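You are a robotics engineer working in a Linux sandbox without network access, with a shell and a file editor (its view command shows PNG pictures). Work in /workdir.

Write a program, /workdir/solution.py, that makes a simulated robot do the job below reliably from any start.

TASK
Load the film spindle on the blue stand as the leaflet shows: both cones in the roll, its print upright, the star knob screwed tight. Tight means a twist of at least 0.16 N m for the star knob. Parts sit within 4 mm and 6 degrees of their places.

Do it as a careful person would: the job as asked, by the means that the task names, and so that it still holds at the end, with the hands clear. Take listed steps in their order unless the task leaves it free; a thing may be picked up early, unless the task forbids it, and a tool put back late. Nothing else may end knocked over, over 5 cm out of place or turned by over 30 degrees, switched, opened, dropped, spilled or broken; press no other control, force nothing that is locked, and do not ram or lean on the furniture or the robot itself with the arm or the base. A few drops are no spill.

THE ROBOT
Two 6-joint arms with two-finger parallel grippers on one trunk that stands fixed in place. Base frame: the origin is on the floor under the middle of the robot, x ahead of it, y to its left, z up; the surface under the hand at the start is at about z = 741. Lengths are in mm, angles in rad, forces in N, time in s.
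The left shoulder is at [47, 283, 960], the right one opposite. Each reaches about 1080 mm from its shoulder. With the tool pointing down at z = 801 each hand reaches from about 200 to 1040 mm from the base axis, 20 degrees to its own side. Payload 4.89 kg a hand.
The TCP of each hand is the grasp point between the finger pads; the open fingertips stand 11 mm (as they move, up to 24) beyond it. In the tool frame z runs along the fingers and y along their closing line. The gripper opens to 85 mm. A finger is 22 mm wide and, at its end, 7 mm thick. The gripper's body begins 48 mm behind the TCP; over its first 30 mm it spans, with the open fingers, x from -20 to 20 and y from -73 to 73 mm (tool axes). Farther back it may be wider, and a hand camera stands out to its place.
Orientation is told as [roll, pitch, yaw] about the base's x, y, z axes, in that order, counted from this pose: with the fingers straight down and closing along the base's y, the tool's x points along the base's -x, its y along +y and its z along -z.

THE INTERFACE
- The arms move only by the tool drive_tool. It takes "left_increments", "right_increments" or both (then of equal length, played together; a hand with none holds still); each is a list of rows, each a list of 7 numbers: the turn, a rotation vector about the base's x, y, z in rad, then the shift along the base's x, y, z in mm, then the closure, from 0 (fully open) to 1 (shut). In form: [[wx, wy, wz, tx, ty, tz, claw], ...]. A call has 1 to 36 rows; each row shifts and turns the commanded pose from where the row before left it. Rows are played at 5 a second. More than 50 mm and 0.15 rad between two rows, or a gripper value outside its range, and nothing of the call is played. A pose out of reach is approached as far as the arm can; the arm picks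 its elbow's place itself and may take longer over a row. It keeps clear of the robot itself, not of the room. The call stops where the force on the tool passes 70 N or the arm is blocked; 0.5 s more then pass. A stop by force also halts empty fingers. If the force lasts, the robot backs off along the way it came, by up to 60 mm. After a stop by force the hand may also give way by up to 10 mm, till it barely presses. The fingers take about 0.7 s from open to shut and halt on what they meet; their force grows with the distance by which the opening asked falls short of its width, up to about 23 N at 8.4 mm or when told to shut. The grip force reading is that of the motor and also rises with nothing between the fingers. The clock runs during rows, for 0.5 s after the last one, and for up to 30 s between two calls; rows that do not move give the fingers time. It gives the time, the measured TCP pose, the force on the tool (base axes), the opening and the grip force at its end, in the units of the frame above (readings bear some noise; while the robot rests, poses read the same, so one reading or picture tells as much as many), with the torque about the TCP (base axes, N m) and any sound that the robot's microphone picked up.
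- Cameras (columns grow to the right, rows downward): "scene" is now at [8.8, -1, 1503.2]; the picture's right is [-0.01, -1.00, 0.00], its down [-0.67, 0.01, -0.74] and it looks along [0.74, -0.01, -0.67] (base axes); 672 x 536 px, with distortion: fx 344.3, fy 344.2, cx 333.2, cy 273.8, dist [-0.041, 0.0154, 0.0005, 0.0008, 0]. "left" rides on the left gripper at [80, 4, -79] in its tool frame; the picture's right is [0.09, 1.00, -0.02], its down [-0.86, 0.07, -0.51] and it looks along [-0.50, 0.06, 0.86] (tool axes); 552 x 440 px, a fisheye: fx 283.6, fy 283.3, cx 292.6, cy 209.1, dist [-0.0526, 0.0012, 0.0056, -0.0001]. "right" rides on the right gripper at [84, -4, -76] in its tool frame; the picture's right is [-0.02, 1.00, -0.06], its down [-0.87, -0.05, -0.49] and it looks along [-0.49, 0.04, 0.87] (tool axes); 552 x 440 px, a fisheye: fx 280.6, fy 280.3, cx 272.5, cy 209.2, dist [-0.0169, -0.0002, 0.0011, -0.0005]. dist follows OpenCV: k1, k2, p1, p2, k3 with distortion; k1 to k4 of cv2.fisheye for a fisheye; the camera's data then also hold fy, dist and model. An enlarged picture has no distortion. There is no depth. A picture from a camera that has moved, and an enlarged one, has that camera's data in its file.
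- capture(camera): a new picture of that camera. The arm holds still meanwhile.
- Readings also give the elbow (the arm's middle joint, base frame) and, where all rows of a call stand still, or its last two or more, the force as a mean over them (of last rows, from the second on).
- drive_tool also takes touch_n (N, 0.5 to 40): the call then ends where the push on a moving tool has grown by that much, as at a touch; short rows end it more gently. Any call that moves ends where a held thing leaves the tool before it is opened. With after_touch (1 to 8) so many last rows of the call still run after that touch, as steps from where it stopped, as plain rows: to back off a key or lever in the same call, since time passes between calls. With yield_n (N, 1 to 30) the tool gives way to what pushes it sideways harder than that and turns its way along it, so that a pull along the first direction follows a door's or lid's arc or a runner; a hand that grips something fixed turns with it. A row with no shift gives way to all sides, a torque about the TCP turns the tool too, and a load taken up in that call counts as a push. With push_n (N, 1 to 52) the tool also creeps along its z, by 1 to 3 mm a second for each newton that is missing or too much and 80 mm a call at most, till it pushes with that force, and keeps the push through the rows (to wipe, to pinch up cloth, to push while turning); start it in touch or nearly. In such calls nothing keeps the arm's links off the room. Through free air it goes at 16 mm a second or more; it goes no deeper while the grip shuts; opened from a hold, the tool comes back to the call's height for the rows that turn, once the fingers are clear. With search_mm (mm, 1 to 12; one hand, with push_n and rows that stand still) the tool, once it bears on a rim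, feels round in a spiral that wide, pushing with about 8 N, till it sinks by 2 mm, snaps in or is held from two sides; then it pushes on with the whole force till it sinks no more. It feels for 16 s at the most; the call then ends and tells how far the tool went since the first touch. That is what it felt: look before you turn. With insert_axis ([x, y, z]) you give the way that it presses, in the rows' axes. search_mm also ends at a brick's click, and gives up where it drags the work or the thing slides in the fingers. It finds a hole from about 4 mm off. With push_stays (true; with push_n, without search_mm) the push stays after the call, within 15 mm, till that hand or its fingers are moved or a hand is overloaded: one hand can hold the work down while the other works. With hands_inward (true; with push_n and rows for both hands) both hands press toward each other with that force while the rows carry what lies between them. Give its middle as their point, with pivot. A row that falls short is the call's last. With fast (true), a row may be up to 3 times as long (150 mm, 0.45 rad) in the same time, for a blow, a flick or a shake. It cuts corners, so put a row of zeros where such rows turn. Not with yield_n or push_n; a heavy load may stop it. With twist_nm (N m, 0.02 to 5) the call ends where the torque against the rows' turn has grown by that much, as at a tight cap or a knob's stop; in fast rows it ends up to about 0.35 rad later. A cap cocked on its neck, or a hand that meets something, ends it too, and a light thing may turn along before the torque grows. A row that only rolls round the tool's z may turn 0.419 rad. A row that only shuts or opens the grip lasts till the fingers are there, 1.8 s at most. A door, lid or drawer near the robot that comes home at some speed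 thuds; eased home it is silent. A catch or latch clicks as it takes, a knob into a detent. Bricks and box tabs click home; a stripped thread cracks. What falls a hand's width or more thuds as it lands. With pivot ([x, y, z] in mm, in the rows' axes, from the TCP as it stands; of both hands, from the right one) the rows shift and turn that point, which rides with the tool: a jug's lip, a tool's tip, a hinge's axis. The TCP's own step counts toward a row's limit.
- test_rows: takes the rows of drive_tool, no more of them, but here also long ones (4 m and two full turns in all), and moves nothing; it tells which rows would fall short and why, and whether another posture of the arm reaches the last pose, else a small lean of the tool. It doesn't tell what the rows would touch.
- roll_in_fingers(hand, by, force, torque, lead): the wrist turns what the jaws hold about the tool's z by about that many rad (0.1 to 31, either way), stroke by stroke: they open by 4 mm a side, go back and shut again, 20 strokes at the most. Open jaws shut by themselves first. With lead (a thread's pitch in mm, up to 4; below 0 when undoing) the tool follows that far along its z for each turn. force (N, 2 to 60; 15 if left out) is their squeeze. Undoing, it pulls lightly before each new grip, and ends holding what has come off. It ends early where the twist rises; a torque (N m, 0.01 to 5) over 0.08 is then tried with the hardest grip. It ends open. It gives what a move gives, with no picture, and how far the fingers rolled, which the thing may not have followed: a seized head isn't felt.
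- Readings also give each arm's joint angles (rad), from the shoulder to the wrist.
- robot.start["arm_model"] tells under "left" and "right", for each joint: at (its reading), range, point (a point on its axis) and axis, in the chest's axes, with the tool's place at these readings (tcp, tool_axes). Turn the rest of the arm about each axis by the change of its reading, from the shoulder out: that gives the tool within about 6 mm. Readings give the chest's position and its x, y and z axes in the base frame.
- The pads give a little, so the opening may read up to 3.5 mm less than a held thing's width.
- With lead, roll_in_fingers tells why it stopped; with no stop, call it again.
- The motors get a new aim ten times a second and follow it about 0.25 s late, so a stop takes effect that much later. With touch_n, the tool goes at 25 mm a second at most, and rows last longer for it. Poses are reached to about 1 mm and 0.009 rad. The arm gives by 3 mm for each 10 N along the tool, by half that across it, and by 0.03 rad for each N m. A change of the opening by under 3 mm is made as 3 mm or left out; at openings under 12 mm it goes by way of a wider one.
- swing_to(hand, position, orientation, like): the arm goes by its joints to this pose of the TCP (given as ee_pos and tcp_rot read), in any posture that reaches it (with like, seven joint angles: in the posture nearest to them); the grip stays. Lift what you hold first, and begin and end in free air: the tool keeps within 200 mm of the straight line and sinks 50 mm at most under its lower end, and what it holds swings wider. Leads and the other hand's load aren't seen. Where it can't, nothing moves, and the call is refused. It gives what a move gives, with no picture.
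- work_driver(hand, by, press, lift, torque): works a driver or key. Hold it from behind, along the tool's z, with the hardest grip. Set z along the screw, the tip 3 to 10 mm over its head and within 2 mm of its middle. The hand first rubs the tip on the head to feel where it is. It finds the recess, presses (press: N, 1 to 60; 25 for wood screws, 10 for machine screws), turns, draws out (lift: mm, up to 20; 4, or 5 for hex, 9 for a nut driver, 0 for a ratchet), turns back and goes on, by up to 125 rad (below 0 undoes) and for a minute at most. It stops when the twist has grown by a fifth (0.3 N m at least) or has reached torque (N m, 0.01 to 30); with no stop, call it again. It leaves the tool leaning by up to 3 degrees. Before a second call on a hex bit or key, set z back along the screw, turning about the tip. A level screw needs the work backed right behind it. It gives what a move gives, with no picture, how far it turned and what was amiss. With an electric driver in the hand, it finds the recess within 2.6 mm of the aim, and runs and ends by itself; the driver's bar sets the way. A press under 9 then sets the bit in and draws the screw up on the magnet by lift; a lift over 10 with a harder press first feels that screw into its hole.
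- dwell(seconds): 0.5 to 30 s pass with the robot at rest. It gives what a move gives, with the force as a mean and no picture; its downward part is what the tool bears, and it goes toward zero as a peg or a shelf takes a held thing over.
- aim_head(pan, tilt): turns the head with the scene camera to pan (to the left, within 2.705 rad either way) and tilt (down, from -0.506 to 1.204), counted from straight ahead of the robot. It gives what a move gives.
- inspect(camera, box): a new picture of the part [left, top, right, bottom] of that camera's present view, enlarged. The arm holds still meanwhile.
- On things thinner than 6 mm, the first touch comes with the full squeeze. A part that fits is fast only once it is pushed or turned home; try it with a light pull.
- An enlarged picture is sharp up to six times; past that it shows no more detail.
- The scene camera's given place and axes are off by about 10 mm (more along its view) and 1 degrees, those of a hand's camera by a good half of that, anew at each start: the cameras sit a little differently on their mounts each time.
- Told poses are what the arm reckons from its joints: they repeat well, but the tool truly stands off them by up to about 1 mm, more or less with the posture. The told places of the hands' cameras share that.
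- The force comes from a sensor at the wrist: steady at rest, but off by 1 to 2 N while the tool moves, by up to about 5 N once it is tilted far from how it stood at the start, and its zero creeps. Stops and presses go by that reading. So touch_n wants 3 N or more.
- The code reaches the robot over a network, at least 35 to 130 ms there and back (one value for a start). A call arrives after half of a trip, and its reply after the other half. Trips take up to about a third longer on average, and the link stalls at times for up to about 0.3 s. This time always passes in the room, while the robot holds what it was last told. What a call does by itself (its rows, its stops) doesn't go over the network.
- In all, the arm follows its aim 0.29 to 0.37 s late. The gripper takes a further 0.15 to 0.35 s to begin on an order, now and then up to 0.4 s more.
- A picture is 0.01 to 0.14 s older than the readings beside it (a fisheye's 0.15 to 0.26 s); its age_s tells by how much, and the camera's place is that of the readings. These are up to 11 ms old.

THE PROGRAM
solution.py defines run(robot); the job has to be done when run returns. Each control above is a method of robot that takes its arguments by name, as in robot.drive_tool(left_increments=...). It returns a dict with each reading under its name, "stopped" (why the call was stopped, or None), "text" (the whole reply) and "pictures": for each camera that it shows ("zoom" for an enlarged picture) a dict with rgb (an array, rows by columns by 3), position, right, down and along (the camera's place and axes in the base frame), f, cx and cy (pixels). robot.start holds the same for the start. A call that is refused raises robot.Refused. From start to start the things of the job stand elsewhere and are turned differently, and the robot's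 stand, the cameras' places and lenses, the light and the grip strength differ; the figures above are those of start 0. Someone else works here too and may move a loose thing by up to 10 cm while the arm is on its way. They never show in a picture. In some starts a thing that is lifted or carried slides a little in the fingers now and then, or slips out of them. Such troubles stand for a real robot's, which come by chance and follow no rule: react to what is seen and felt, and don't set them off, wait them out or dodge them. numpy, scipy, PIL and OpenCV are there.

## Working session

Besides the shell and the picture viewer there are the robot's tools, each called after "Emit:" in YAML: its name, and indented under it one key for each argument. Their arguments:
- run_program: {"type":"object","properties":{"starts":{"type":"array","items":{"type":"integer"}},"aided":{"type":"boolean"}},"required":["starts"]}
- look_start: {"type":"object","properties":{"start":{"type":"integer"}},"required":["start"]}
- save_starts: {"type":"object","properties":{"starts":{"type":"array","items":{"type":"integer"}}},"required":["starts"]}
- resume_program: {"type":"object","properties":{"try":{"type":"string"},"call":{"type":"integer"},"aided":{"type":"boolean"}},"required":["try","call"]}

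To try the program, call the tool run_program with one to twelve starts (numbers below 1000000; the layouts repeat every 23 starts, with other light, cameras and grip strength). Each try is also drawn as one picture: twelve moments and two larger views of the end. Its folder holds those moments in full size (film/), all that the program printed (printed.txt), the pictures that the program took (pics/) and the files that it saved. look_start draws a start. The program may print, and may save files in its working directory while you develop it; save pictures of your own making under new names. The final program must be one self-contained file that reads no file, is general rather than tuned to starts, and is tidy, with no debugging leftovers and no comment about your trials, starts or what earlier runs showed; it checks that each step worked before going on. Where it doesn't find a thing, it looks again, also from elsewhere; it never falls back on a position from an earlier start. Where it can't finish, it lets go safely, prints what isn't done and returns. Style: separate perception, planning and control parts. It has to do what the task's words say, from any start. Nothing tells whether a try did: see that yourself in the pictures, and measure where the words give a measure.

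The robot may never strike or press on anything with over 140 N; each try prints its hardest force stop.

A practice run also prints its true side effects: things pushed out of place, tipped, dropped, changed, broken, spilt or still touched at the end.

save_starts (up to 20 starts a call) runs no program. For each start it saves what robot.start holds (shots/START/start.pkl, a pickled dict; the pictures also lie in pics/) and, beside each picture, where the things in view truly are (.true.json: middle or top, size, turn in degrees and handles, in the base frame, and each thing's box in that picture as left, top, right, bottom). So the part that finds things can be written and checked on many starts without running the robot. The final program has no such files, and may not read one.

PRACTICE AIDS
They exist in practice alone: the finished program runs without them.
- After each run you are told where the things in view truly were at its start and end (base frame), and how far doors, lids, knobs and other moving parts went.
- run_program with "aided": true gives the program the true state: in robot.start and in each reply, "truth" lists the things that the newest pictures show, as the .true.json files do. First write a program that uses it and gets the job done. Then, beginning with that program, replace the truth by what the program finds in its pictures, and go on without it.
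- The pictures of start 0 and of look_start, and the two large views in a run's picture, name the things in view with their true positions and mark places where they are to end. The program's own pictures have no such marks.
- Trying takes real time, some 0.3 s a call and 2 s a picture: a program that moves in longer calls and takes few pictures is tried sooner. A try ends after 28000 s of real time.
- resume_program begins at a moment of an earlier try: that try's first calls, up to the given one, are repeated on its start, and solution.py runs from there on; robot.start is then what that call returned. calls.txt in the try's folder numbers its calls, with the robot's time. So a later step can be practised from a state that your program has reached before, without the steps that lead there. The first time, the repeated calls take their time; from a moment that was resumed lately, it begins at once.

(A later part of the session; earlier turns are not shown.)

```bash
cd /workdir && cat src/20_fit.py src/22_find.py src/23_stray.py
```

```text
# =============================================================================
# Perception
# =============================================================================

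class View:
    """A picture and its camera; error is how far the camera truly sits from its told place."""

    def __init__(self, picture, error=Pose(), blockers=()):
        self.picture, self.blockers = picture, blockers
        axes = np.column_stack([picture[name] for name in ("right", "down", "along")])
        self.told = Pose(Rotation.from_matrix(axes).as_matrix(), picture["position"])
        self.camera = self.told @ error
        self.size = np.array(picture["rgb"].shape[1::-1])
        self.slopes, self.maps = {}, None

    def project(self, points):
        lens, local = self.picture, self.camera.local(points)
        flat, depth = local[..., :2], np.maximum(local[..., 2:], 1.0)
        if lens.get("model") == "fisheye":
            angle = np.arctan2(norm(flat)[..., None], depth)
            flat = unit(flat) * angle * np.polyval([*lens["dist"][::-1], 1], angle ** 2)
        else:
            k1, k2 = lens.get("dist", (0, 0))[:2]
            flat = flat / depth
            flat = flat * np.polyval([k2, k1, 1], norm(flat)[..., None] ** 2)
        return flat * (lens["f"], lens.get("fy", lens["f"])) + (lens["cx"], lens["cy"])

    def shows(self, points):
        pixels = self.project(points)
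        return ((pixels > 3) & (pixels < self.size - 4)).all(-1)

    def sees(self, points, blockers=()):
        """Which points lie in the picture, hidden neither by the camera's own hand nor by the blockers."""
        seen = self.shows(points)
        for blocker in (*self.blockers, *blockers):
            seen[seen] = ~blocker.hides(points[seen], self.camera.pos)
        return seen

    def pixel_size(self, point):
        return self.camera.local(point)[2] / self.picture["f"]

    def sample(self, image, points):
        """What an image of this view holds at a grid of points."""
        return cv2.remap(image, self.project(points).astype(np.float32), None, cv2.INTER_LINEAR)

    def edge_strength(self, pixels, normals, offsets, blur):
        """How clearly an edge runs across each normal at each offset; about 1 is faint."""
        blur = round(float(np.clip(blur, 0.9, 12)), 1)
        if blur not in self.slopes:
            smooth = cv2.GaussianBlur(np.sqrt(self.picture["rgb"].astype(np.float32) + 12), (0, 0), blur)
            slopes = [cv2.Sobel(smooth, -1, 1 - k, k, scale=blur / 8) for k in (0, 1)]
            grain = np.median(norm(slopes[0][::5, ::5]))
            self.slopes[blur] = [slope / max(3.5 * grain, 0.12) for slope in slopes]
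        grid = (pixels[:, None] + offsets[:, None] * normals[:, None]).astype(np.float32)
        du, dv = (cv2.remap(slope, grid, None, cv2.INTER_LINEAR) for slope in self.slopes[blur])
        nu, nv = normals.T[..., None, None]
        return np.maximum(norm(du * nu + dv * nv) - 1.5 * norm(dv * nu - du * nv), 0)


class EdgeFit:
    """Lays a thing's edges on those in some views.

    spread tells how unsure the guess is: shifts along and turns about the axes
    of frame, then the scale. The unknowns are counted in units of their spread.
    """

    def __init__(self, views, guess, frame, spread, blockers=()):
        self.views, self.guess, self.frame, self.blockers = views, guess, frame, blockers
        self.spread = np.diag(spread)[np.array(spread) > 0]
        self.unknowns = np.zeros(len(self.spread))
        self.pixel_sizes = [view.pixel_size(guess.middle) for view in views]
        self.pixel = max(self.pixel_sizes)

    def moved(self, points, unknowns):
        change = unknowns @ self.spread
        return (self.frame @ Pose.of(change)).apply(self.frame.local(points) * (1 + change[6]))

    def thing(self):
        change = self.unknowns @ self.spread
        pose = Pose(turn(self.frame.rot @ change[3:6]) @ self.guess.pose.rot,
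                    self.moved(self.guess.pose.pos, self.unknowns))
        return replace(self.guess, pose=pose, scale=self.guess.scale * (1 + change[6]))

    def outline(self, view):
        """The edges' pixels in a view, their normals, and how each unknown moves them along these."""
        thing = self.thing()
        points, directions = thing.edges(view.camera.pos)
        seen = view.sees(points, self.blockers)
        points, directions = points[seen], directions[seen]
        pixels = view.project(points)
        normals = unit(view.project(points + 0.1 * directions) - pixels)[:, ::-1] * (1, -1)
        guessed = self.guess.pose.apply(thing.pose.local(points) * self.guess.scale / thing.scale)
        rates = [np.sum((view.project(self.moved(guessed, self.unknowns + step)) - pixels) * normals, 1) / 0.01
                 for step in 0.01 * np.eye(len(self.unknowns))]
        return pixels, normals, np.array(rates).T

    def strength(self, outlines, offsets, blur):
        return np.vstack([view.edge_strength(pixels, normals, offsets / size, blur / size)
                          for view, size, (pixels, normals, _) in zip(self.views, self.pixel_sizes, outlines)
                          if len(pixels)])

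    def search(self, outlines, rates, share):
        """Tries many changes at once, closing in on those that meet the most edges."""
        step = max(2.5 * share * np.percentile(norm(rates), 90), 4 * self.pixel) / 40
        strength = self.strength(outlines, np.arange(-50, 51) * step, step)
        merit = cv2.GaussianBlur(cv2.dilate(strength / (strength + 2), np.ones((1, 3))), (9, 1), 1.5)
        merit[:, [0, -1]] = 0
        random, count = np.random.default_rng(0), len(self.unknowns)
        best = np.zeros((1, count))
        for width in (1.1, 0.3, 0.12, 0.05):
            tries = best[random.integers(len(best), size=1500)] + random.normal(0, width * share, (1500, count))
            tries = np.vstack([best, tries])
            places = np.rint(tries @ rates.T / step + 50).astype(int).clip(0, 100)
            scores = merit[np.arange(len(rates)), places].mean(1) - 0.003 * norm(self.unknowns + tries) ** 2
            best = tries[np.argsort(-scores)[:25]]
        self.unknowns = self.unknowns + best[0]

    def refine(self, outlines, rates, reach):
        """Draws the edges onto the nearest clear ones; gives the share that then agree."""
        offsets = np.linspace(-2, 2, 41) * reach
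        strength = self.strength(outlines, offsets, 0.2)
        peak = (strength > np.roll(strength, 1, 1)) & (strength >= np.roll(strength, -1, 1)) & (strength > 0.8)
        peak[:, [0, -1]] = False
        liking = peak * np.sqrt(strength) * np.exp(-0.5 * (offsets / reach) ** 2)
        rows, chosen = np.arange(len(rates)), liking.argmax(1)
        gaps, trust = offsets[chosen], peak[rows, chosen] * ramp(strength[rows, chosen], 0.5, 2)
        noise, step = max(0.5, 1.5 * self.pixel), np.zeros(len(self.unknowns))
        for _ in range(6):
            weights = trust / (1 + ((gaps - rates @ step) / (0.5 * reach)) ** 2) ** 2 / noise ** 2
            weighted = rates.T * weights
            step = np.linalg.solve(weighted @ rates + np.eye(len(step)), weighted @ gaps - self.unknowns)
        self.unknowns = self.unknowns + step
        return float(np.mean(trust * (np.abs(gaps - rates @ step) < reach)))

    def solve(self):
        support, fine = 0.0, max(0.5, 0.9 * self.pixel)
        stages = [(self.search, 1.0), (self.search, 0.3)] + [(self.refine, k * fine) for k in (2.5, 1.5, 1, 1)]
        for stage, width in stages:
            outlines = [self.outline(view) for view in self.views]
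            rates = np.vstack([rates * size for (_, _, rates), size in zip(outlines, self.pixel_sizes)])
            if len(rates) < 25:
                return replace(self.guess, support=0.0)
            support = stage(outlines, rates, width)
        return replace(self.thing(), support=support)


def measure(views, guess, shift, height=0.0, tilt=0.0, yaw=3 * DEG, scale=0.0, blockers=()):
    """Measures a thing, given how unsure each figure of the guess is; height counts along its axis."""
    spread = [shift, shift, height, tilt, tilt, yaw if guess.shape.period else 0, scale]
    pivot = guess.bottom if slope(guess.axis) < DEG else guess.middle
    return EdgeFit(views, guess, Pose(guess.frame.rot, pivot), spread, blockers).solve()


def fit_held(view, guess, hand):
    """Measures a thing in the hand; it moves mostly in the plane of the pads."""
    ahead, lever = unit(np.cross(hand.pose.rot[:, 1], guess.axis)), (hand.pads - guess.bottom) @ guess.axis
    frame = Pose(np.column_stack([ahead, np.cross(guess.axis, ahead), guess.axis]), guess.bottom + guess.axis * lever)
    swing, spin = (1.5 if lever > 50 else 4) * DEG, 3 * DEG if guess.shape.period else 0
    near, wide = (EdgeFit([view], guess, frame, [2 * doubt, 1, 2 * doubt, DEG, swing * doubt, spin, 0]).solve()
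                  for doubt in (1, 3))
    return wide if wide.support > near.support + 0.05 else near


def clearest(things):
    return max(things, key=lambda thing: thing.support)


def colour_maps(view, table_points):
    """For each colour of the job, how well each pixel matches it (0 to 1).

    The picture is first balanced on the green of the work top, seen at table_points.
    """
    smooth = cv2.GaussianBlur(view.picture["rgb"], (0, 0), 1.0).astype(np.float32) + 1
    columns, rows = view.project(table_points[view.shows(table_points)]).astype(int).T
    seen = smooth[rows, columns] if len(rows) else smooth.reshape(-1, 3)
    greenness = seen[:, 1] / seen[:, ::2].max(1)
    top = np.median(seen[greenness >= np.percentile(greenness, 50)], 0)
    hue, saturation, value = cv2.split(cv2.cvtColor(smooth / top * np.float32([0.83, 1, 0.85]), cv2.COLOR_RGB2HSV))

    def tint(middle, width, least):
        return ramp(np.abs(wrap(hue - middle, 360)), width + 10, width) * ramp(saturation, 0.7 * least, least)

    table = tint(127, 40, 0.12) * ramp(value, 0.25, 0.4) * ramp(value, 1.5, 1.35) * ramp(smooth.min(2), 240, 225)
    return {"table": table, "blue": tint(218, 26, 0.3) * ramp(value, 0.3, 0.5),
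            "red": tint(2, 23, 0.5), "yellow": tint(43, 23, 0.53), "wood": tint(30, 20, 0.22),
            "black": (1 - table) * ramp(value, 0.85, 0.7) * ramp(saturation, 0.55, 0.4),
            "white": (1 - table) * ramp(value, 0.85, 1.05) * ramp(saturation, 0.36, 0.26)}


def opened(mask, size):
    """The mask without what is narrower than size."""
    return cv2.morphologyEx(np.uint8(mask), cv2.MORPH_OPEN, np.ones((size, size)))


class Ground:
    """A level grid over a region, on which pictures are seen as from straight above."""
    CELL = 2.0

    def __init__(self, corners):
        low, high = np.min(corners, 0), np.max(corners, 0)
        self.xy = np.stack(np.meshgrid(*(np.arange(low[k], high[k], self.CELL) for k in (0, 1))), -1)
        self.region = self.within(corners)

    def within(self, corners):
        cells = np.rint((np.asarray(corners)[:, :2] - self.xy[0, 0]) / self.CELL).astype(np.int32)
        return cv2.fillConvexPoly(np.zeros(self.xy.shape[:2], np.uint8), cv2.convexHull(cells), 1) > 0

    def points(self, z):
        return np.dstack([self.xy, np.full(self.xy.shape[:2], z)])

    def colour(self, views, name, z):
        points = self.points(z)
        for view in views:
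            view.maps = view.maps or colour_maps(view, points[self.region][::7])
        return np.max([view.sample(view.maps[name], points) for view in views], 0)

    def ring_mean(self, values, inner, outer):
        steps = np.arange(-(outer // self.CELL), outer // self.CELL + 1) * self.CELL
        radius = np.hypot(*np.meshgrid(steps, steps))
        ring = ((radius >= inner) & (radius <= outer)).astype(np.float32)
        return cv2.filter2D(values, -1, ring / ring.sum(), borderType=cv2.BORDER_CONSTANT)

    def largest_patch(self, mask):
        """The places on the border of the largest patch in mask, or None."""
        borders = cv2.findContours(opened(mask & self.region, 3), cv2.RETR_EXTERNAL, cv2.CHAIN_APPROX_NONE)[0]
        if not borders:
            return None
        columns, rows = max(borders, key=cv2.contourArea)[:, 0].T
        return self.xy[rows, columns]


def find_table(view, z):
    """The corners of the work top ahead of the robot, just inside its rim."""
    ground = Ground(list(product((300, 1300), (-900, 900))))
    border = ground.largest_patch(ground.colour([view], "table", z) > 0.5)
    if border is None:
        return None
    corners = cv2.convexHull(border.astype(np.float32))[:, 0]
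    return corners - 8 * np.sign(corners - border.mean(0))


def find_leaflet(views, table, z):
    """The leaflet, as a block behind the edge on which it stands, or None."""
    ground = Ground(table)
    paper = cv2.morphologyEx(ground.colour(views, "white", z), cv2.MORPH_CLOSE, np.ones((5, 5)))
    border = ground.largest_patch(paper > 0.4)
    if border is None or np.ptp(border[:, 1]) < 200:
        return None
    across = np.unique(border[:, 1])
    front = np.array([border[border[:, 1] == y, 0].min() for y in across])
    on_line = max((np.abs(front - front[k] - slope * (across - across[k])) < 5
                   for k in range(0, len(across), 5) for slope in np.arange(-0.6, 0.6, 0.02)), key=np.sum)
    line, middle = np.polyfit(across[on_line], front[on_line], 1), np.mean(np.percentile(across[on_line], (2, 98)))
    back = unit(np.array([1, -line[0], 0]))
    return standing(LEAFLET, (np.polyval(line, middle), middle, z) + back * LEAFLET.radius, 1.0, bearing(back))


# How a resting thing shows from above: its colour fills one ring, at that height, and not the other.
Look = namedtuple("Look", "colour height filled empty")
LOOKS = {
    STAND: Look("blue", 9, (0, 80), (105, 120)),
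    HOLDER: Look("wood", 15, (0, 42), (60, 72)),
    ROLL: Look("white", 124, (38, 48), (0, 32)),
    PLATE: Look("black", 26, (0, 64), (67, 78)),
    PLATE.inverted: Look("black", 12, (0, 64), (67, 78)),
    PULLEY: Look("yellow", 6, (8, 26), (31, 40)),
    DISC: Look("red", 4, (8, 21), (25, 33)),
    KNOB: Look("yellow", 15, (6, 21), (29, 37)),
    KNOB.inverted: Look("yellow", 6, (6, 21), (29, 37)),
}


def yaw_from_patch(shape, offsets, weights):
    """The turn of a square or a star, from where its colour reaches out."""
    if not shape.period:
        return 0.0
    order, angles = round(2 * np.pi / shape.period), np.arange(360) * DEG
    own = np.sum(max(shape.layers, key=lambda layer: layer.r0).outline(angles) * np.exp(1j * order * angles))
    near = np.abs(norm(offsets) / shape.radius - 1.1) < 0.35
    return np.angle(np.sum(weights[near] * np.exp(1j * order * bearing(offsets[near]))) / own) / order


def best_view(views, thing):
    return min(views, key=lambda view: norm(view.project(thing.middle) - view.size / 2))


def fit_spindle(view, holder, blockers=()):
    """The spindle as it stands in its holder, the foot square with it."""
    guess = standing(SPINDLE, holder.on_axis(HOLDER.height - SPINDLE.layers[0].z1), holder.scale, holder.yaw)
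    return measure([view], guess, 0.5, tilt=0.5 * DEG, yaw=0, blockers=[holder, *blockers])


def read_foot(view, spindle):
    """The spindle, spun as the lower edges of its square foot show where they stand out."""
    half, pixel = SPINDLE.layers[0].r0, view.pixel_size(spindle.bottom)
    edge = np.linspace((half, -0.85 * half, 0), (half, 0.85 * half, 0), 15) * spindle.scale

    def contrast(face):
        points = face.pose.apply(edge)
        if (view.camera.pos - points[0]) @ face.pose.rot[:, 0] < 0:
            return 0.0
        pixels = view.project(points)
        run = pixels[-1] - pixels[0]
        normals = np.tile(unit(run)[::-1] * (1, -1), (len(edge), 1))
        strength = view.edge_strength(pixels, normals, np.linspace(-0.8, 0.8, 25) / pixel, 0.12 / pixel)
        return np.sqrt(strength).mean(0).max() * abs(run[0]) * pixel / 10

    contrasts = np.reshape([contrast(spindle.spun(angle * DEG)) for angle in range(360)], (4, 90)).sum(0)
    return spindle.spun(contrasts.argmax() * DEG) if contrasts.max() > 2.1 else spindle


def read_print(views, thing, blockers):
    """Tells a roll from one upside down: the label's black sign and the eye mark lie toward its top."""
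    if thing.shape.name != ROLL.name:
        return thing
    angles, heights = np.meshgrid(np.arange(360) * DEG, np.arange(0.5, ROLL.height))
    wall = thing.pose.apply(ROLL.layers[0].rim(heights, angles) * thing.scale)
    outward, balance = unit(wall[0] - thing.on_axis(heights[0, 0])), 0.0
    for view in views:
        facing = np.sum(outward * unit(view.camera.pos - wall), -1) > 0.27
        seen = facing & view.sees(wall.reshape(-1, 3), blockers).reshape(facing.shape)
        red = view.sample(view.picture["rgb"], wall)[..., 0] + 1.0
        ink = ramp(red / cv2.morphologyEx(red, cv2.MORPH_CLOSE, np.ones((1, 21))), 0.8, 0.5) * seen
        for way in (1, -1):
            sign, mark = (ink * seen[::-1])[::way][76:99], cv2.blur(ink, (9, 4))[::way][115:122]
            balance += way * (sign.sum() + 100 * mark.max())
    return replace(thing, shape=ROLL.inverted if balance < -30 * thing.axis[2] else ROLL)


def find_things(views, ground, z, scale, shapes=tuple(LOOKS), blockers=()):
    """The things that stand at height z within the ground's region, clearest first."""
    found = []
    for shape in shapes:
        look = LOOKS[shape]
        colour = ground.colour(views, look.colour, z + look.height * scale)
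        match = (ground.ring_mean(colour, *np.multiply(look.filled, scale))
                 - ground.ring_mean(colour, *np.multiply(look.empty, scale))) * ground.region
        for _ in range(4):
            if match.max() < 0.45:
                break
            foot = np.append(ground.xy[np.unravel_index(match.argmax(), match.shape)], z)
            offsets = ground.xy - foot[:2]
            guess = standing(shape, foot, scale, yaw_from_patch(shape, offsets, colour))
            thing = measure([best_view(views, guess)], guess, 3, 0, 0.5 * DEG, 5 * DEG, 0.03, blockers)
            found.append((thing.support + 0.3 * match.max(), thing))
            match[norm(offsets) < 1.5 * shape.radius] = 0
    things = []
    for _, thing in sorted(found, key=lambda each: -each[0]):
        apart = (norm(thing.bottom - other.bottom) > 0.6 * (thing.shape.radius + other.shape.radius) for other in things)
        if thing.support > 0.4 and all(apart):
            things.append(thing)
    spindles = [fit_spindle(best_view(views, thing), thing, blockers) for thing in things if thing.shape is HOLDER]
    things = [read_print(views, thing, [*blockers, *(set(things) - {thing})]) for thing in things]
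    return things + [spindle for spindle in spindles if spindle.support > 0.25]


def unexplained(view, ground, z, known, shape):
    """Two masks on the ground: where the view seems to show a part of that shape, and where one could be."""
    def shown(things):
        seen = view.sees(ground.points(z).reshape(-1, 3), things).reshape(ground.region.shape)
        return cv2.erode(opened(seen, 7), np.ones((5, 5))) > 0

    plain = {STAND, LEAFLET}  # things against which the part stands out, by colour or by size
    if shape in (SPINDLE, ROLL):
        match = ground.colour([view], "table", z) + ground.colour([view], "blue", z) < 0.5
    else:
        match = ground.colour([view], LOOKS[shape].colour, z) > 0.3
        plain |= {PLATE, PLATE.inverted} - {shape, shape.inverted}
    clear = shown([thing for thing in known if thing.shape not in plain])
    bare = clear & shown([thing for thing in known if thing.shape in plain - {STAND}])
    too_wide = opened(match & clear, int(2.8 * shape.radius / ground.CELL) | 1)
    return opened(match & clear & ground.region, 3) > too_wide, match | ~bare


def stray_spots(view, ground, z, known, shape):
    """Places where the view may show a part of that shape, each with the area that it covers."""
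    own, _ = unexplained(view, ground, z, known, shape)
    _, _, sizes, middles = cv2.connectedComponentsWithStats(own.astype(np.uint8))
    spots, eye = [], view.camera.pos
    for area, middle in zip(sizes[1:, cv2.CC_STAT_AREA] * ground.CELL ** 2, middles[1:]):
        if area > 0.3 * shape.radius * max(shape.radius, shape.height):
            behind = np.append(ground.xy[0, 0] + middle * ground.CELL, z)
            level = max([z] + [thing.middle[2] for thing in known if thing.hides(behind[None], eye)[0]])
            rise = level + min(shape.radius, shape.height / 2) - z
            spots.append((area, behind + (eye - behind) * rise / (eye[2] - z)))
    return spots


def rough_poses(views, ground, z, known, guess, count=8):
    """Some unlike poses round the guess in which the thing keeps within what the views may show of it."""
    skin = 0.95 * guess.scale * (guess.shape.skin - UP * guess.shape.height / 2)
    penalties = []
    for view in views:
        gaps = [cv2.distanceTransform(np.uint8(~mask), cv2.DIST_L2, 3).clip(0, 99)
                for mask in unexplained(view, ground, z, known, guess.shape)]
        penalties.append(0.3 * np.log1p(gaps[0]) + np.log1p(gaps[1]))

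    def misfit(middles, turns):
        points = middles[:, None] + skin @ turns.transpose(0, 2, 1)
        lowest = points[..., 2].min(1) - z
        total = np.maximum(-0.05 * lowest, 0.001 * lowest)
        for view, penalty in zip(views, penalties):
            rays = points - view.camera.pos
            cells = ((points + rays * (z - points[..., 2:]) / rays[..., 2:])[..., :2] - ground.xy[0, 0]) / ground.CELL
            total += cv2.remap(penalty, cells.astype(np.float32), None, cv2.INTER_LINEAR, borderValue=6).mean(1)
        return total

    random, tries = np.random.default_rng(0), 150
    middles, turns = np.tile(guess.middle, (tries, 1)), Rotation.random(tries, random).as_matrix()
    misfits = misfit(middles, turns)
    for step in np.geomspace(20, 0.5, 200):
        others = (middles + random.normal(0, step, (tries, 3)),
                  turn(random.normal(0, min(step / norm(skin).max(), 0.2), (tries, 3))) @ turns)
        news = misfit(*others)
        better = news < misfits
        middles[better], turns[better], misfits[better] = others[0][better], others[1][better], news[better]
    things = []
    for best in np.argsort(misfits):
        thing = replace(guess, pose=Pose(turns[best]))
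        thing = thing.shifted(middles[best] - thing.middle)
        if all(norm(thing.axis - other.axis) > 0.4 or norm(thing.middle - other.middle) > 12 for other in things):
            things.append(thing)
    return things[:count]


def overlap(view, ground, z, known, thing):
    """How well the thing's outline covers a patch that seems to show it (0 to 1)."""
    seeming, possible = unexplained(view, ground, z, known, thing.shape)
    covered = thing.hides(ground.points(z).reshape(-1, 3), view.camera.pos).reshape(seeming.shape)
    near = cv2.dilate(np.uint8(covered), np.ones((11, 11))) > 0
    return np.sum(covered & seeming) / max(np.sum(near & seeming | covered & ~possible), 0.3 * covered.sum(), 1)


def find_stray(views, ground, z, known, guess):
    """A thing that lies somewhere round the guess, any way up, from views of two or more sides."""
    shape = guess.shape

    def refined(things, shift, yaw):
        tilt = shift / max(shape.radius, shape.height / 2)
        return clearest(measure(views, thing, shift, 1.5 * shift, tilt, yaw, blockers=known) for thing in things)

    best = refined(rough_poses(views, ground, z, known, guess), 3, 10 * DEG)
    reverse = replace(best.inverted, shape=shape)
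    if shape.radius > shape.height / 2:
        widest = np.mean(max(shape.layers, key=lambda layer: layer.r0)[:2])
        reverse = reverse.shifted(best.on_axis(widest) - reverse.on_axis(widest))
    spins = np.linspace(0, shape.period, 5, endpoint=False) if shape.period else [0]
    best = refined([end.spun(spin) for end in (best, refined([reverse], 3, 10 * DEG)) for spin in spins], 2, 5 * DEG)
    best = refined([best], 0.7, 3 * DEG)
    covering = np.mean([overlap(view, ground, z, known, best) for view in views])
    best = replace(best, support=(2 * best.support + covering) / 3)
    return read_print(views, best if best.axis[2] > 0 else best.inverted, known)
```

```bash
cd /workdir && cat src/24_calib.py src/26_bench.py src/30_plan.py; cat dev/hooks.py dev/ed.py dev/ev.sh
```

```text
def calibrate(sightings, guess):
    """A hand camera's mounting error and the stand, from sightings (view, stand as fitted in it)."""
    face = STAND.layers[0].z1

    def unpack(unknowns):
        shift, yaw, scale = unknowns[6:9], unknowns[9], unknowns[10]
        return Pose.of(unknowns), standing(STAND, guess.bottom + shift, guess.scale + scale, guess.yaw + yaw)

    def misfit(unknowns):
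        error, stand = unpack(unknowns)
        terms = [unknowns / ([5] * 3 + [0.6 * DEG] * 3 + [30, 30, 15, 5 * DEG, 0.05])]
        for view, seen in sightings:
            camera = view.told @ error
            place = camera.apply(view.camera.local(seen.on_axis(face)) * stand.scale / seen.scale)
            axes = camera.rot @ view.camera.rot.T @ seen.pose.rot
            terms += [(place - stand.on_axis(face)) / 0.5, turn_between(stand.pose.rot, axes) / (0.25 * DEG)]
        return np.concatenate(terms)

    return unpack(least_squares(misfit, np.zeros(11), x_scale="jac", loss="soft_l1", f_scale=2).x)


class Bench:
    """What is known of the table and the things on it."""
    FARTHEST = 1160

    def __init__(self):
        self.z, self.scale = 741.0, 1.0
        self.table = self.leaflet = self.stand = None
        self.loose, self.stack = [], []

    def things(self):
        return [thing for thing in [self.leaflet, self.stand] + self.loose + self.stack if thing]

    def travel_height(self, hang=0.0):
        """The TCP's height at which the fingers, and what hangs so far under them, pass over the spindle."""
        return self.z + (STAND.bore.z0 + SPINDLE.height + hang) * self.scale + 46

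    def ground(self, around=None, reach=0.0):
        """The free table top as far as the arms reach, or its part within reach of a point."""
        ground = Ground(self.table if around is None else list(product(*np.add.outer(around[:2], (-reach, reach)))))
        ground.region &= ground.within(self.table) & (ground.xy[..., 0] < self.FARTHEST)
        if self.leaflet:
            ground.region &= LEAFLET.layers[0].outside(self.leaflet.pose.local(ground.points(self.z))) > 12
        return ground

    def each(self, shape):
        """The loose things of that shape, either way up."""
        return [thing for thing in self.loose if thing.shape.name == shape.name]

    def due(self, shape):
        """How many things of that shape, either way up, there should be lying about."""
        return (2 if shape.name == PLATE.name else 1) - sum(thing.shape.name == shape.name for thing in self.stack)

    def note(self, seen):
        """Takes in things just seen, clearest first; those not seen are kept where they last were."""
        for name, shape in {thing.shape.name: thing.shape for thing in seen}.items():
            new, old = [thing for thing in seen if thing.shape.name == name][:self.due(shape)], self.each(shape)
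            old.sort(key=lambda thing: -min((norm(thing.middle - other.middle) for other in new), default=0))
            self.loose = [thing for thing in self.loose if thing not in old] + (new + old)[:self.due(shape)]

    def forget(self, *things):
        self.loose = [other for other in self.loose if other not in things]


# =============================================================================
# Planning
# =============================================================================

# With this lean the spindle passes by the hand while a part goes all the way down it.
FULL_LEAN = 42 * DEG
LEAST_CLEARANCE, AMPLE_CLEARANCE = 3, 30

# The leaflet's steps. seat is the height of the fitted part's underside over the table;
# leans are those with which a hand can fit it.
Step = namedtuple("Step", "name shape seat leans")
ANY_LEAN = (0.0, 20 * DEG, FULL_LEAN)
STEPS = [
    Step("spindle", SPINDLE, 9, (FULL_LEAN,)),
    Step("brass pulley", PULLEY, 32, (FULL_LEAN,)),
    Step("lower plate", PLATE.inverted, 43.5, (FULL_LEAN,)),
    Step("film roll", ROLL, 57, (FULL_LEAN,)),
    Step("upper plate", PLATE, 157, ANY_LEAN),
    Step("red disc", DISC, 194, ANY_LEAN),
    Step("star knob", KNOB, 201.6, ANY_LEAN),
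]

# How the fingers take a shape from its top: the width between the pads, the most lean, and the
# spots for the fingertips (aside from the axis, over the underside), best first.
Hold = namedtuple("Hold", "width most_lean spots")
HOLDS = {
    SPINDLE: Hold(13.3, 90 * DEG, [(0, 80), (0, 115), (0, 50)]),
    SPINDLE.inverted: Hold(13.3, 66 * DEG, [(0, 100), (0, 70), (0, 130)]),
    PULLEY: Hold(51, 90 * DEG, [(0, 1.5)]),
    PLATE: Hold(39.5, FULL_LEAN, [(0, 28.5)]),
    PLATE.inverted: Hold(47.5, FULL_LEAN, [(0, 26.5)]),
    ROLL: Hold(20, FULL_LEAN, [(41, 98), (-41, 98)]),
    ROLL.inverted: Hold(20, FULL_LEAN, [(41, 98), (-41, 98)]),
    DISC: Hold(42, 90 * DEG, [(0, 1.2)]),
    KNOB: Hold(41, 90 * DEG, [(0, 4)]),
    KNOB.inverted: Hold(41, 66 * DEG, [(0, 1.5)]),
}


class Grip(namedtuple("Grip", "side thing lean azimuth spot", defaults=[0])):
    """A hand on a thing. Lean and azimuth count in the thing's frame, however it lies."""

    @property
    def width(self):
        return HOLDS[self.thing.shape].width * self.thing.scale

    @property
    def opening(self):
        return HOLDS[self.thing.shape].width + 22

    @property
    def pose(self):
        """The tool's pose. The fingertips pass the axis, but not the underside of a lying thing."""
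        aside, tips = np.multiply(HOLDS[self.thing.shape].spots[self.spot], self.thing.scale)
        rot, corner = attitude(self.azimuth, self.lean), 11 * np.clip(self.lean / FULL_LEAN, -1, 1)
        lift = (11 - abs(corner)) * abs(np.sin(self.lean))
        tip = self.thing.frame @ Pose(rot, UP * (tips + lift) + rot[:, 1] * aside)
        deeper = 6 * ramp(abs(self.lean), 66 * DEG, 90 * DEG)
        sunk = -min(tip.rot[2] @ (side - corner, 0, deeper) for side in (-11, 11)) - (self.width / 2 - 0.5)
        return tip.shifted(UP * max(sunk, 0) - tip.rot @ (corner, 0, fingertip_reach(self.width) - deeper))

    def moved(self, thing, seen):
        """This grip on thing, carried over to where that has now been seen."""
        return self._replace(thing=seen if self.thing is thing else seen.inverted)

    @property
    def above(self):
        """The pose from which the fingers go over the thing."""
        return self.pose.shifted(30 * (UP + self.thing.axis * (1, 1, 0)))

    @property
    def stand_off(self):
        """The pose from which the hand's camera has a last look at the thing."""
        back = self.thing.frame.rot @ turn(UP * self.azimuth) @ X * -30 * np.clip(self.lean / FULL_LEAN, -1, 1)
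        return self.pose.shifted(back + 45 * self.thing.axis * min(np.cos(self.lean) / np.cos(FULL_LEAN), 1)
                                 + 20 * UP * np.sin(slope(self.thing.axis)))


Transfer = namedtuple("Transfer", "cost take put")
Posture = namedtuple("Posture", "bend roll links")
Stroke = namedtuple("Stroke", "lean start end")


def seated(step, stand):
    """The step's part as it should stand once fitted."""
    return standing(step.shape, stand.on_axis(step.seat), stand.scale, stand.yaw)


def cheapest(transfers):
    return min((each for each in transfers if np.isfinite(each.cost)), key=lambda each: each.cost, default=None)


class ArmModel:
    """Where an arm reaches with its elbow up, and where its forearm and wrist then are."""
    LINK_RADIUS = 45

    def __init__(self, model, chest):
        points, axes = np.array(model["point"]), np.array(model["axis"])
        self.base, self.ranges = points[0] + chest, np.array(model["range"])
        self.upper, self.fore = (norm(np.cross(points[b] - points[a], axes[1])) for a, b in ((1, 3), (3, 4)))
        self.aside = (points[5] - points[0]) @ axes[1]
        self.wrist = norm(np.cross(points[6] - points[5], axes[6]))
        self.tool = (model["tcp"] - points[5]) @ np.array(model["tool_axes"])[2]

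    def heading(self, point):
        out = (point - self.base)[:2]
        return bearing(out) - np.arcsin(np.clip(self.aside / norm(out), -1, 1))

    def posture(self, pose):
        """The elbow's bend, the wrist's roll and points along the links; None out of reach."""
        along = pose.rot[:, 2]
        wrist = pose.pos - self.tool * along
        forward, left, _ = turn(UP * self.heading(wrist)).T
        link = unit(np.cross(along, left))
        knee = wrist - self.wrist * link
        out, up = (knee - self.base) @ forward, (knee - self.base) @ UP
        bend = np.arccos(np.clip((out ** 2 + up ** 2 - self.upper ** 2 - self.fore ** 2)
                                 / (2 * self.upper * self.fore), -1, 1))
        shoulder = np.arctan2(out, up) - np.arctan2(self.fore * np.sin(bend), self.upper + self.fore * np.cos(bend))
        roll = np.arctan2(np.cross(link, pose.rot[:, 0]) @ along, -link @ pose.rot[:, 0])
        angles = np.array([shoulder, bend, shoulder + bend + np.arctan2(link @ UP, link @ forward), roll])
        low, high = self.ranges[[1, 3, 4, 6]].T
        if bend < 0.28 or abs(along @ left) > 0.85 or np.any((angles < low + 0.1) | (angles > high - 0.1)):
            return None
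        elbow = self.base + self.upper * (np.sin(shoulder) * forward + np.cos(shoulder) * UP)
        spans = [(elbow, knee - self.aside * left), (knee - 1.15 * self.aside * left, knee),
                 (knee - 25 * link, wrist), (wrist - 25 * along, wrist + 70 * along)]
        return Posture(bend, roll, np.vstack([np.linspace(*span, int(norm(span[1] - span[0]) / 30)) for span in spans]))

    def within_reach(self, pose):
        """The pose, drawn toward the shoulder as far as the arm needs."""
        outward = turn(UP * self.heading(pose.pos)) @ X
        return next(filter(self.posture, (pose.shifted(-outward * draw) for draw in range(0, 130, 10))), pose)


class Planner:
    """Rates poses and ways of the arms against the things on the bench."""

    def __init__(self, start, bench):
        self.bench = bench
        self.arms = {side: ArmModel(model, start["chest position"]) for side, model in start["arm_model"].items()}

    # ---- poses and ways

    def clearance(self, side, poses, opening, spared=()):
        """The least room round hand and forearm at these poses; -1 if one is out of reach or meets the table."""
        postures = [self.arms[side].posture(pose) for pose in poses]
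        hand = np.vstack([Hand(pose, opening).points() for pose in poses])
        if not all(postures) or hand[:, 2].min() < self.bench.z + 1:
            return -1
        links = np.vstack([posture.links for posture in postures])
        room = links[:, 2].min() - ArmModel.LINK_RADIUS - self.bench.z
        for thing in self.bench.things():
            if thing not in spared:
                room = min(room, thing.distance(hand), thing.distance(links, 100) - ArmModel.LINK_RADIUS)
        return room

    def ascent(self, side, pose, hang=0.0):
        """Poses on the way up to the travelling height; the way bends in where the reach ends."""
        rise = max(self.bench.travel_height(hang) - pose.pos[2], 0)
        poses = [pose.shifted(UP * lift) for lift in (4, 25, 70, 150) if lift < rise] + [pose.shifted(UP * rise)]
        return poses[:2] + [self.arms[side].within_reach(higher) for higher in poses[2:]]

    @staticmethod
    def corners(ascent):
        return [pose for pose, above in zip(ascent, ascent[1:]) if norm((above.pos - pose.pos)[:2]) > 1] + ascent[-1:]

    def cost(self, side, pose, opening, spared=(), hang=0.0, plumb=False, by_way_of=()):
        """How awkward it is to come down to a pose; with plumb, the way has to be straight."""
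        low = self.arms[side].posture(pose)
        if not low:
            return np.inf
        poses = self.ascent(side, pose, hang)
        room, drawn = self.clearance(side, [*poses, *by_way_of], opening, spared), norm((poses[-1].pos - pose.pos)[:2])
        if room < LEAST_CLEARANCE or (plumb and drawn):
            return np.inf
        stretch = ramp(self.arms[side].posture(poses[-1]).bend, 0.8, 0.2)
        return (6 * ramp(room, AMPLE_CLEARANCE, 0) ** 2 + 2 * stretch ** 2 + drawn / 40 + 0.3 * low.roll ** 2
                + 2 * (abs(low.roll) > 100 * DEG) + 0.2 * self.arms[side].heading(pose.pos) ** 2)

    def route(self, side, start, end, opening, held=None):
        """The corners of a way between two poses: direct if that is amply clear, else over all things."""
        arm = self.arms[side]
        rolls = [posture.roll for posture in map(arm.posture, (start, end)) if posture]
        spin = rolls[-1] - rolls[0] if rolls else 0.0
        between = [start.toward(end, share) for share in np.linspace(0, 1, 9)]
        if not held and abs(spin) < 2 and self.clearance(side, between, opening) > 45:
            return [end]
        roll = Pose(turn(-UP * spin / 2))
        halfway = (start @ roll).toward(end @ roll.inverse(), 0.5).rot
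        hang = max(-(held.points() @ rot[2]).min() for rot in (start.rot, halfway, end.rot)) - 24 if held else 0.0
        up, down = (self.corners(self.ascent(side, pose, max(hang, 0))) for pose in (start, end))
        crossing = Pose(halfway, (up[-1].pos + down[-1].pos) / 2)
        needed = abs(spin) >= 2 or not arm.posture(crossing)
        return [*up, *([arm.within_reach(crossing)] if needed else []), *down[::-1], end]

    def viewpoint(self, side, target, azimuth, lean, distance):
        """A clear pose, as near to that asked as may be, from which the hand's camera sees target; or None."""
        screens = [thing for thing in self.bench.things() if thing.shape.height > 30 and thing.distance(target[None]) > 5]
        options = []
        for farther, swing, tip in product((0, 50, 110), (0, 20, -20, 45, -45), (0, 15, 30)):
            rot, sight = attitude(azimuth + swing * DEG, lean + tip * DEG), turn(-Y * 14 * DEG) @ UP
            eye = target - (distance + farther) * rot @ sight
            screened = any(thing.hides(target[None], eye)[0] for thing in screens)
            options.append((farther / 60 + abs(swing) / 25 + tip / 12 + 3 * screened, Pose(rot, eye - rot @ HAND_EYE)))
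        for _, pose in sorted(options, key=lambda option: option[0]):
            if self.cost(side, pose, 85) < 2.5:
                return pose
        return None

    # ---- carrying things

    def grip_cost(self, grip, spared, fitting=False):
        pose, hang = grip.pose, HOLDS[grip.thing.shape].spots[grip.spot][1]
        way_in = [] if fitting else [grip.stand_off, grip.stand_off.shifted(50 * UP)]
        return (self.cost(grip.side, pose, grip.opening, spared, hang, fitting, way_in)
                + 0.5 * slope(-pose.rot[:, 2]) + 3 * abs(pose.rot[2, 1]))

    @staticmethod
    def azimuths(thing):
        return np.arange(0, 360, 15) * DEG + (bearing(thing.axis) if slope(thing.axis) > 5 * DEG else 0)

    def grips(self, thing, shapes, leans, spots):
        """The ways to take a loose thing by an end from which it has one of the shapes, with their costs."""
        grips = [Grip(side, end, lean, azimuth, spot)
                 for end in (thing, thing.inverted) if end.shape in shapes and end.axis[2] > -0.6
                 for lean in leans if abs(lean) <= HOLDS[end.shape].most_lean
                 for spot in range(min(spots, len(HOLDS[end.shape].spots)))
                 for side, azimuth in product(self.arms, self.azimuths(end))]
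        off_balance = 0.5 + 6 * np.sin(slope(thing.axis)) if thing.shape.name == SPINDLE.name else 0.0
        costs = {grip: self.grip_cost(grip, [thing]) + off_balance * (grip.spot > 0) for grip in grips}
        return {grip: cost for grip, cost in costs.items() if np.isfinite(cost)}

    def transfer(self, thing, grips, goal, fitting):
        """The best way to bring the thing, with one of the grips, to lie as goal; or None."""
        spared = [thing] + ([self.bench.stand, *self.bench.stack] if fitting else [])

        @lru_cache(maxsize=None)
        def rated(put):
            return self.grip_cost(put, spared, fitting), put.pose.rot

        options = []
        for take, cost in grips.items():
            end, rot = goal if goal.shape is take.thing.shape else goal.inverted, take.pose.rot
            azimuths = self.azimuths(end)
            if fitting and goal.shape is SPINDLE:
                azimuths = wrap(take.azimuth + goal.yaw - take.thing.yaw + np.arange(4) * SPINDLE.period).round(3)
            for azimuth in azimuths:
                put = take._replace(thing=end, azimuth=azimuth)
                goal_cost, goal_rot = rated(put)
                options.append(Transfer(cost + goal_cost + 0.25 * (3 - np.sum(rot * goal_rot)), take, put))
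        return cheapest(options)

    def fitting(self, step, thing):
        """The transfer that takes the thing straight to its place on the stand, or None."""
        grips = self.grips(thing, [step.shape], step.leans, spots=2)
        return self.transfer(thing, grips, seated(step, self.bench.stand), fitting=True)

    def detour(self, step, thing, grips=None, suits=lambda place: True):
        """A transfer that sets the thing down where, and as, it can be taken for its step; or None."""
        leans = np.array([0, 10, 20, -20, 31, 42, -42, 66, 90, -90]) * DEG
        grips, options = grips or self.grips(thing, HOLDS, leans, spots=3), []
        for place in filter(suits, self.resting_places(step.shape, thing)) if grips else ():
            there = self.transfer(thing, grips, place, fitting=False)
            onward = there and self.supposing(thing).fitting(step, place)
            if onward:
                options.append(there._replace(cost=there.cost + onward.cost + 2 * slope(place.axis)))
            if len(options) == 6:
                break
        return cheapest(options)

    def clearing(self, step, thing):
        """A later step's part that bars the way to the thing, and a transfer that takes it away; or None."""
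        for later in STEPS[STEPS.index(step) + 1:]:
            for other in set(self.bench.each(later.shape)) - {thing}:
                without = self.supposing(other)
                way = without.fitting(step, thing) or without.detour(step, thing)
                away = way and self.detour(later, other, suits=lambda place: (
                    self.supposing(other, place).grip_cost(way.take, [thing]) < way.cost + 1))
                if away:
                    return other, away
        return None

    def supposing(self, gone, *come):
        """A planner for the bench as it would be with one loose thing gone and others come."""
        planner, bench = copy(self), copy(self.bench)
        planner.bench, bench.loose = bench, [thing for thing in bench.loose if thing is not gone] + list(come)
        return planner

    def free_spots(self, spared, count=8):
        """Roomy places on the table that the arms reach well."""
        bench, ground = self.bench, self.bench.ground()
        inland = cv2.distanceTransform(np.pad(np.uint8(ground.region), 1), cv2.DIST_L2, 5)[1:-1, 1:-1] * ground.CELL
        spots, room = ground.points(bench.z)[::15, ::15].reshape(-1, 3), inland[::15, ::15].ravel()
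        for thing in [bench.stand] + bench.loose:
            if thing is not spared:
                room = np.minimum(room, norm((spots - thing.middle)[:, :2]) - 1.2 * thing.shape.radius)
        merit = room.clip(0, 180) - 0.3 * norm(spots[:, :2] - (720, 0)) - 0.5 * (spots[:, 0] - 800).clip(0)
        for _ in range(count):
            spot = spots[merit.argmax()]
            merit[norm(spots - spot) < 150] = -np.inf
            yield spot

    def resting_places(self, shape, spared):
        """The shape on free spots, upright or on its side. Flat parts on their side lean to settle upright."""
        spots, side = list(self.free_spots(spared)), (75 if shape.radius > shape.height / 2 else 90) * DEG
        attitudes = [tipped(toward * DEG, side) for toward in (120, -120, 90, -90, 150, -150, 45, -45, 0)]
        for rot, spot in chain(product([] if shape is SPINDLE else [np.eye(3)], spots), product(attitudes, spots[:4])):
            place = Thing(shape, Pose(rot), self.bench.scale)
            place = place.shifted(spot - (*place.middle[:2], place.points()[:, 2].min()))
            if all(thing.distance(place.points()) > 20 for thing in self.bench.things() if thing is not spared):
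                yield place

    def stroke(self, side, knob, leans=(0.0, 10 * DEG, 20 * DEG, 30 * DEG, FULL_LEAN)):
        """The least lean with which a hand can turn the knob a good way, and the azimuths from and to."""
        heading, sweep = self.arms[side].heading(knob.bottom), np.arange(0, 131, 10) * DEG

        def is_clear(grip):
            return self.clearance(side, [grip.pose, grip.pose.shifted(15 * UP)], grip.opening) > LEAST_CLEARANCE

        def farthest(lean, sense):
            grips = takewhile(is_clear, (Grip(side, knob, lean, heading + sense * angle) for angle in sweep))
            return [heading, *(grip.azimuth for grip in grips)][-1]

        strokes = [Stroke(lean, farthest(lean, 1), farthest(lean, -1)) for lean in leans]
        return max(strokes, key=lambda stroke: min(stroke.start - stroke.end, 115 * DEG))


# ======== development hooks (not part of the final program)
import pickle as _pk, traceback as _tb, sys as _sys
np.set_printoptions(precision=1,suppress=True,linewidth=250)
_LOG=[]; _TR=open('trace.txt','w'); _S={'t':0,'job':None,'truth':None}
def _say(*a): print(f"[{_S['t']:.0f}]",*a,file=_TR,flush=True)
def _where():
    f=_sys._getframe(2); n=[]
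    while f:
        if f.f_code.co_qualname.startswith(('Job.','Lookout.','Body.')) and f.f_code.co_name!='go' and '<' not in f.f_code.co_qualname: n.append(f.f_code.co_name)
        f=f.f_back
    return '<'.join(n[:2])
_call=Link.call
def _c(self,control,**a):
    r=_call(self,control,**a); _S['t']=r.get('time',_S['t'])
    if r.get('truth'): _S['truth']=r['truth']
    if control in('capture','inspect'):
        P=list(r['pictures'].values())[0]; P['id']=len(_LOG)
        _LOG.append(dict(cam=a['camera'],tag=_where(),t=_S['t'],pic={**P,'rgb':cv2.imencode('.png',P['rgb'])[1]},truth=r.get('truth'),fits=[],
            state={k:v for k,v in self.readings.items() if k not in('pictures','text','arm_model','truth')}))
        _S['truth']=r.get('truth')
    elif control=='drive_tool':
        h=list(a)[0].split('_')[0]; g={k:v for k,v in a.items() if 'incr' not in k}
        _say('  mv',_where(),h[0],len(list(a.values())[0]),g or '','p',r[h+'_ee_pos'],'r',r[h+'_tcp_rot'],'F',r[h+'_ft_force'],'Tz',r[h+'_ft_torque'][2],'w',r[h+'_grip_width'],(r['stopped'] or '')[:34],r.get('heard') or '')
    return r
Link.call=_c
_BASE=(STAND,HOLDER,SPINDLE,PULLEY,PLATE,ROLL,DISC,KNOB,LEAFLET)
def _nm(t): return t.shape.name+('' if t.shape in _BASE else '~')
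def _enc(t): return ('hand',t.pose.rot,t.pose.pos,t.opening) if isinstance(t,Hand) else (_nm(t),t.pose.rot,t.pose.pos,t.scale,t.support)
def _desc(r,truth=None):
    tr=[t for t in truth or [] if t['name'].split()[-1]==r.shape.name.split()[-1]]
    tr=min(tr,key=lambda t:norm(r.middle-t['centre'])) if tr else None
    return ' '.join(map(str,(_nm(r),f'sup {r.support:.2f}','at',r.bottom,f'slope {slope(r.axis)/DEG:.1f}>{bearing(r.axis)/DEG:.0f}',f'yaw {r.yaw/DEG:.1f}' if r.shape.period else '',
                 *(('| err',r.middle-tr['centre'],'tilt',tr['tilt'],f"dyaw {wrap(r.yaw-tr['yaw']*DEG,r.shape.period)/DEG:.1f}" if r.shape.period else '') if tr else ()))))
_solve=EdgeFit.solve
def _s(self):
    r=_solve(self)
    for v in self.views:
        i=v.picture.get('id')
        if i is None: return r
        _LOG[i]['fits'].append(dict(guess=_enc(self.guess),fit=_enc(r),cam=(v.camera.rot,v.camera.pos),frame=(self.frame.rot,self.frame.pos),spread=self.spread.sum(0),blockers=[_enc(b) for b in (*v.blockers,*self.blockers)]))
    if _LOG[i]['cam']!='scene' and len(self.views)==1: _say('  fit',i,_where(),_desc(r,_LOG[i]['truth']),'d',r.bottom-self.guess.bottom)
    return r
EdgeFit.solve=_s
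_fs=find_stray
def find_stray(views,*a):
    r=_fs(views,*a); _say('STRAY',[v.picture['id'] for v in views],a[-1].middle,_desc(r,_S['truth'])); return r
_rf=read_foot
def read_foot(v,s):
    r=_rf(v,s); _say('  foot',f'{wrap(r.yaw-s.yaw,np.pi/2)/DEG:.0f}' if r is not s else 'unclear'); return r
def _bench(b): return dict(stand=_enc(b.stand),loose=[_enc(t) for t in b.loose],stack=[_enc(t) for t in b.stack],leaflet=b.leaflet and _enc(b.leaflet),table=b.table,z=b.z,scale=b.scale)
_cal=calibrate
def calibrate(s,g):
    e,st=_cal(s,g); _say('CAL',len(s),e.pos,turn_between(np.eye(3),e.rot)/DEG*10,st.bottom,f'{st.yaw/DEG:.1f} {st.scale:.4f}'); return e,st
def _planned(name):
    f=getattr(Planner,name)
    def g(self,step,thing,*a,**k):
        t=f(self,step,thing,*a,**k)
        if _sys._getframe(1).f_code.co_name!='detour' and (name=='detour' or _sys._getframe(1).f_code.co_name!='clearing'):
            _LOG[-1]['plan']=dict(_bench(self.bench),thing=_enc(thing))
            _say('PLAN',name,len(_LOG)-1,_desc(thing),t and f'-> {t.cost:.1f} {t.take.side} {_nm(t.take.thing)} lean {t.take.lean/DEG:.0f} az {wrap(t.take.azimuth)/DEG:.0f} spot {t.take.spot} to {_desc(t.put.thing)} az {wrap(t.put.azimuth)/DEG:.0f}')
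        return t
    setattr(Planner,name,g)
_planned('fitting'); _planned('detour')
_tq=Arm.torque
def _q(self,p):
    r=_tq(self,p); _say(f'  torque {r:.3f}'); return r
Arm.torque=_q
_sk=Planner.stroke
def _k(self,*a):
    r=_sk(self,*a); _say('  stroke',np.array(r)/DEG); return r
Planner.stroke=_k
_ti=Trouble.__init__
def _tin(self,m): _ti(self,m); _say('TROUBLE',m)
Trouble.__init__=_tin
_run=run
def run(robot):
    try: _run(robot)
    finally: _pk.dump(_LOG,open('log.pkl','wb')); _say('END')
def sub(p,*pairs):
    p='/workdir/src/'+p; s=open(p).read()
    for a,b in zip(pairs[::2],pairs[1::2]):
        assert s.count(a)==1,(p,a,s.count(a))
        s=s.replace(a,b)
    open(p,'w').write(s)
def between(p,a,b,new):
    p='/workdir/src/'+p; s=open(p).read(); assert s.count(a)==1,(a,s.count(a)); i=s.index(a); j=s.index(b,i) if b else len(s)
    open(p,'w').write(s[:i]+new+s[j:])
#!/bin/bash
# usage: ev.sh run t0 t1 [pattern]
awk -v a=$2 -v b=$3 '{t=substr($1,2,length($1)-2)+0} t>=a&&t<=b' /workdir/runs/$1/trace.txt | grep -E "${4:-PLAN|STRAY|TROUBLE}" | sed -e 's/stopped in row \([0-9]*\) ([a-z]* hand):/STOP\1/' -e "s/'//g" -e 's/, /,/g' -e 's/  */ /g' -e 's/sup 0.00 //' -e 's/\[ /[/g' -e 's/film roll/roll/g;s/star knob/knob/g;s/side plate/plate/g;s/brass pulley/pulley/g' | cut -c1-${W:-200}
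```

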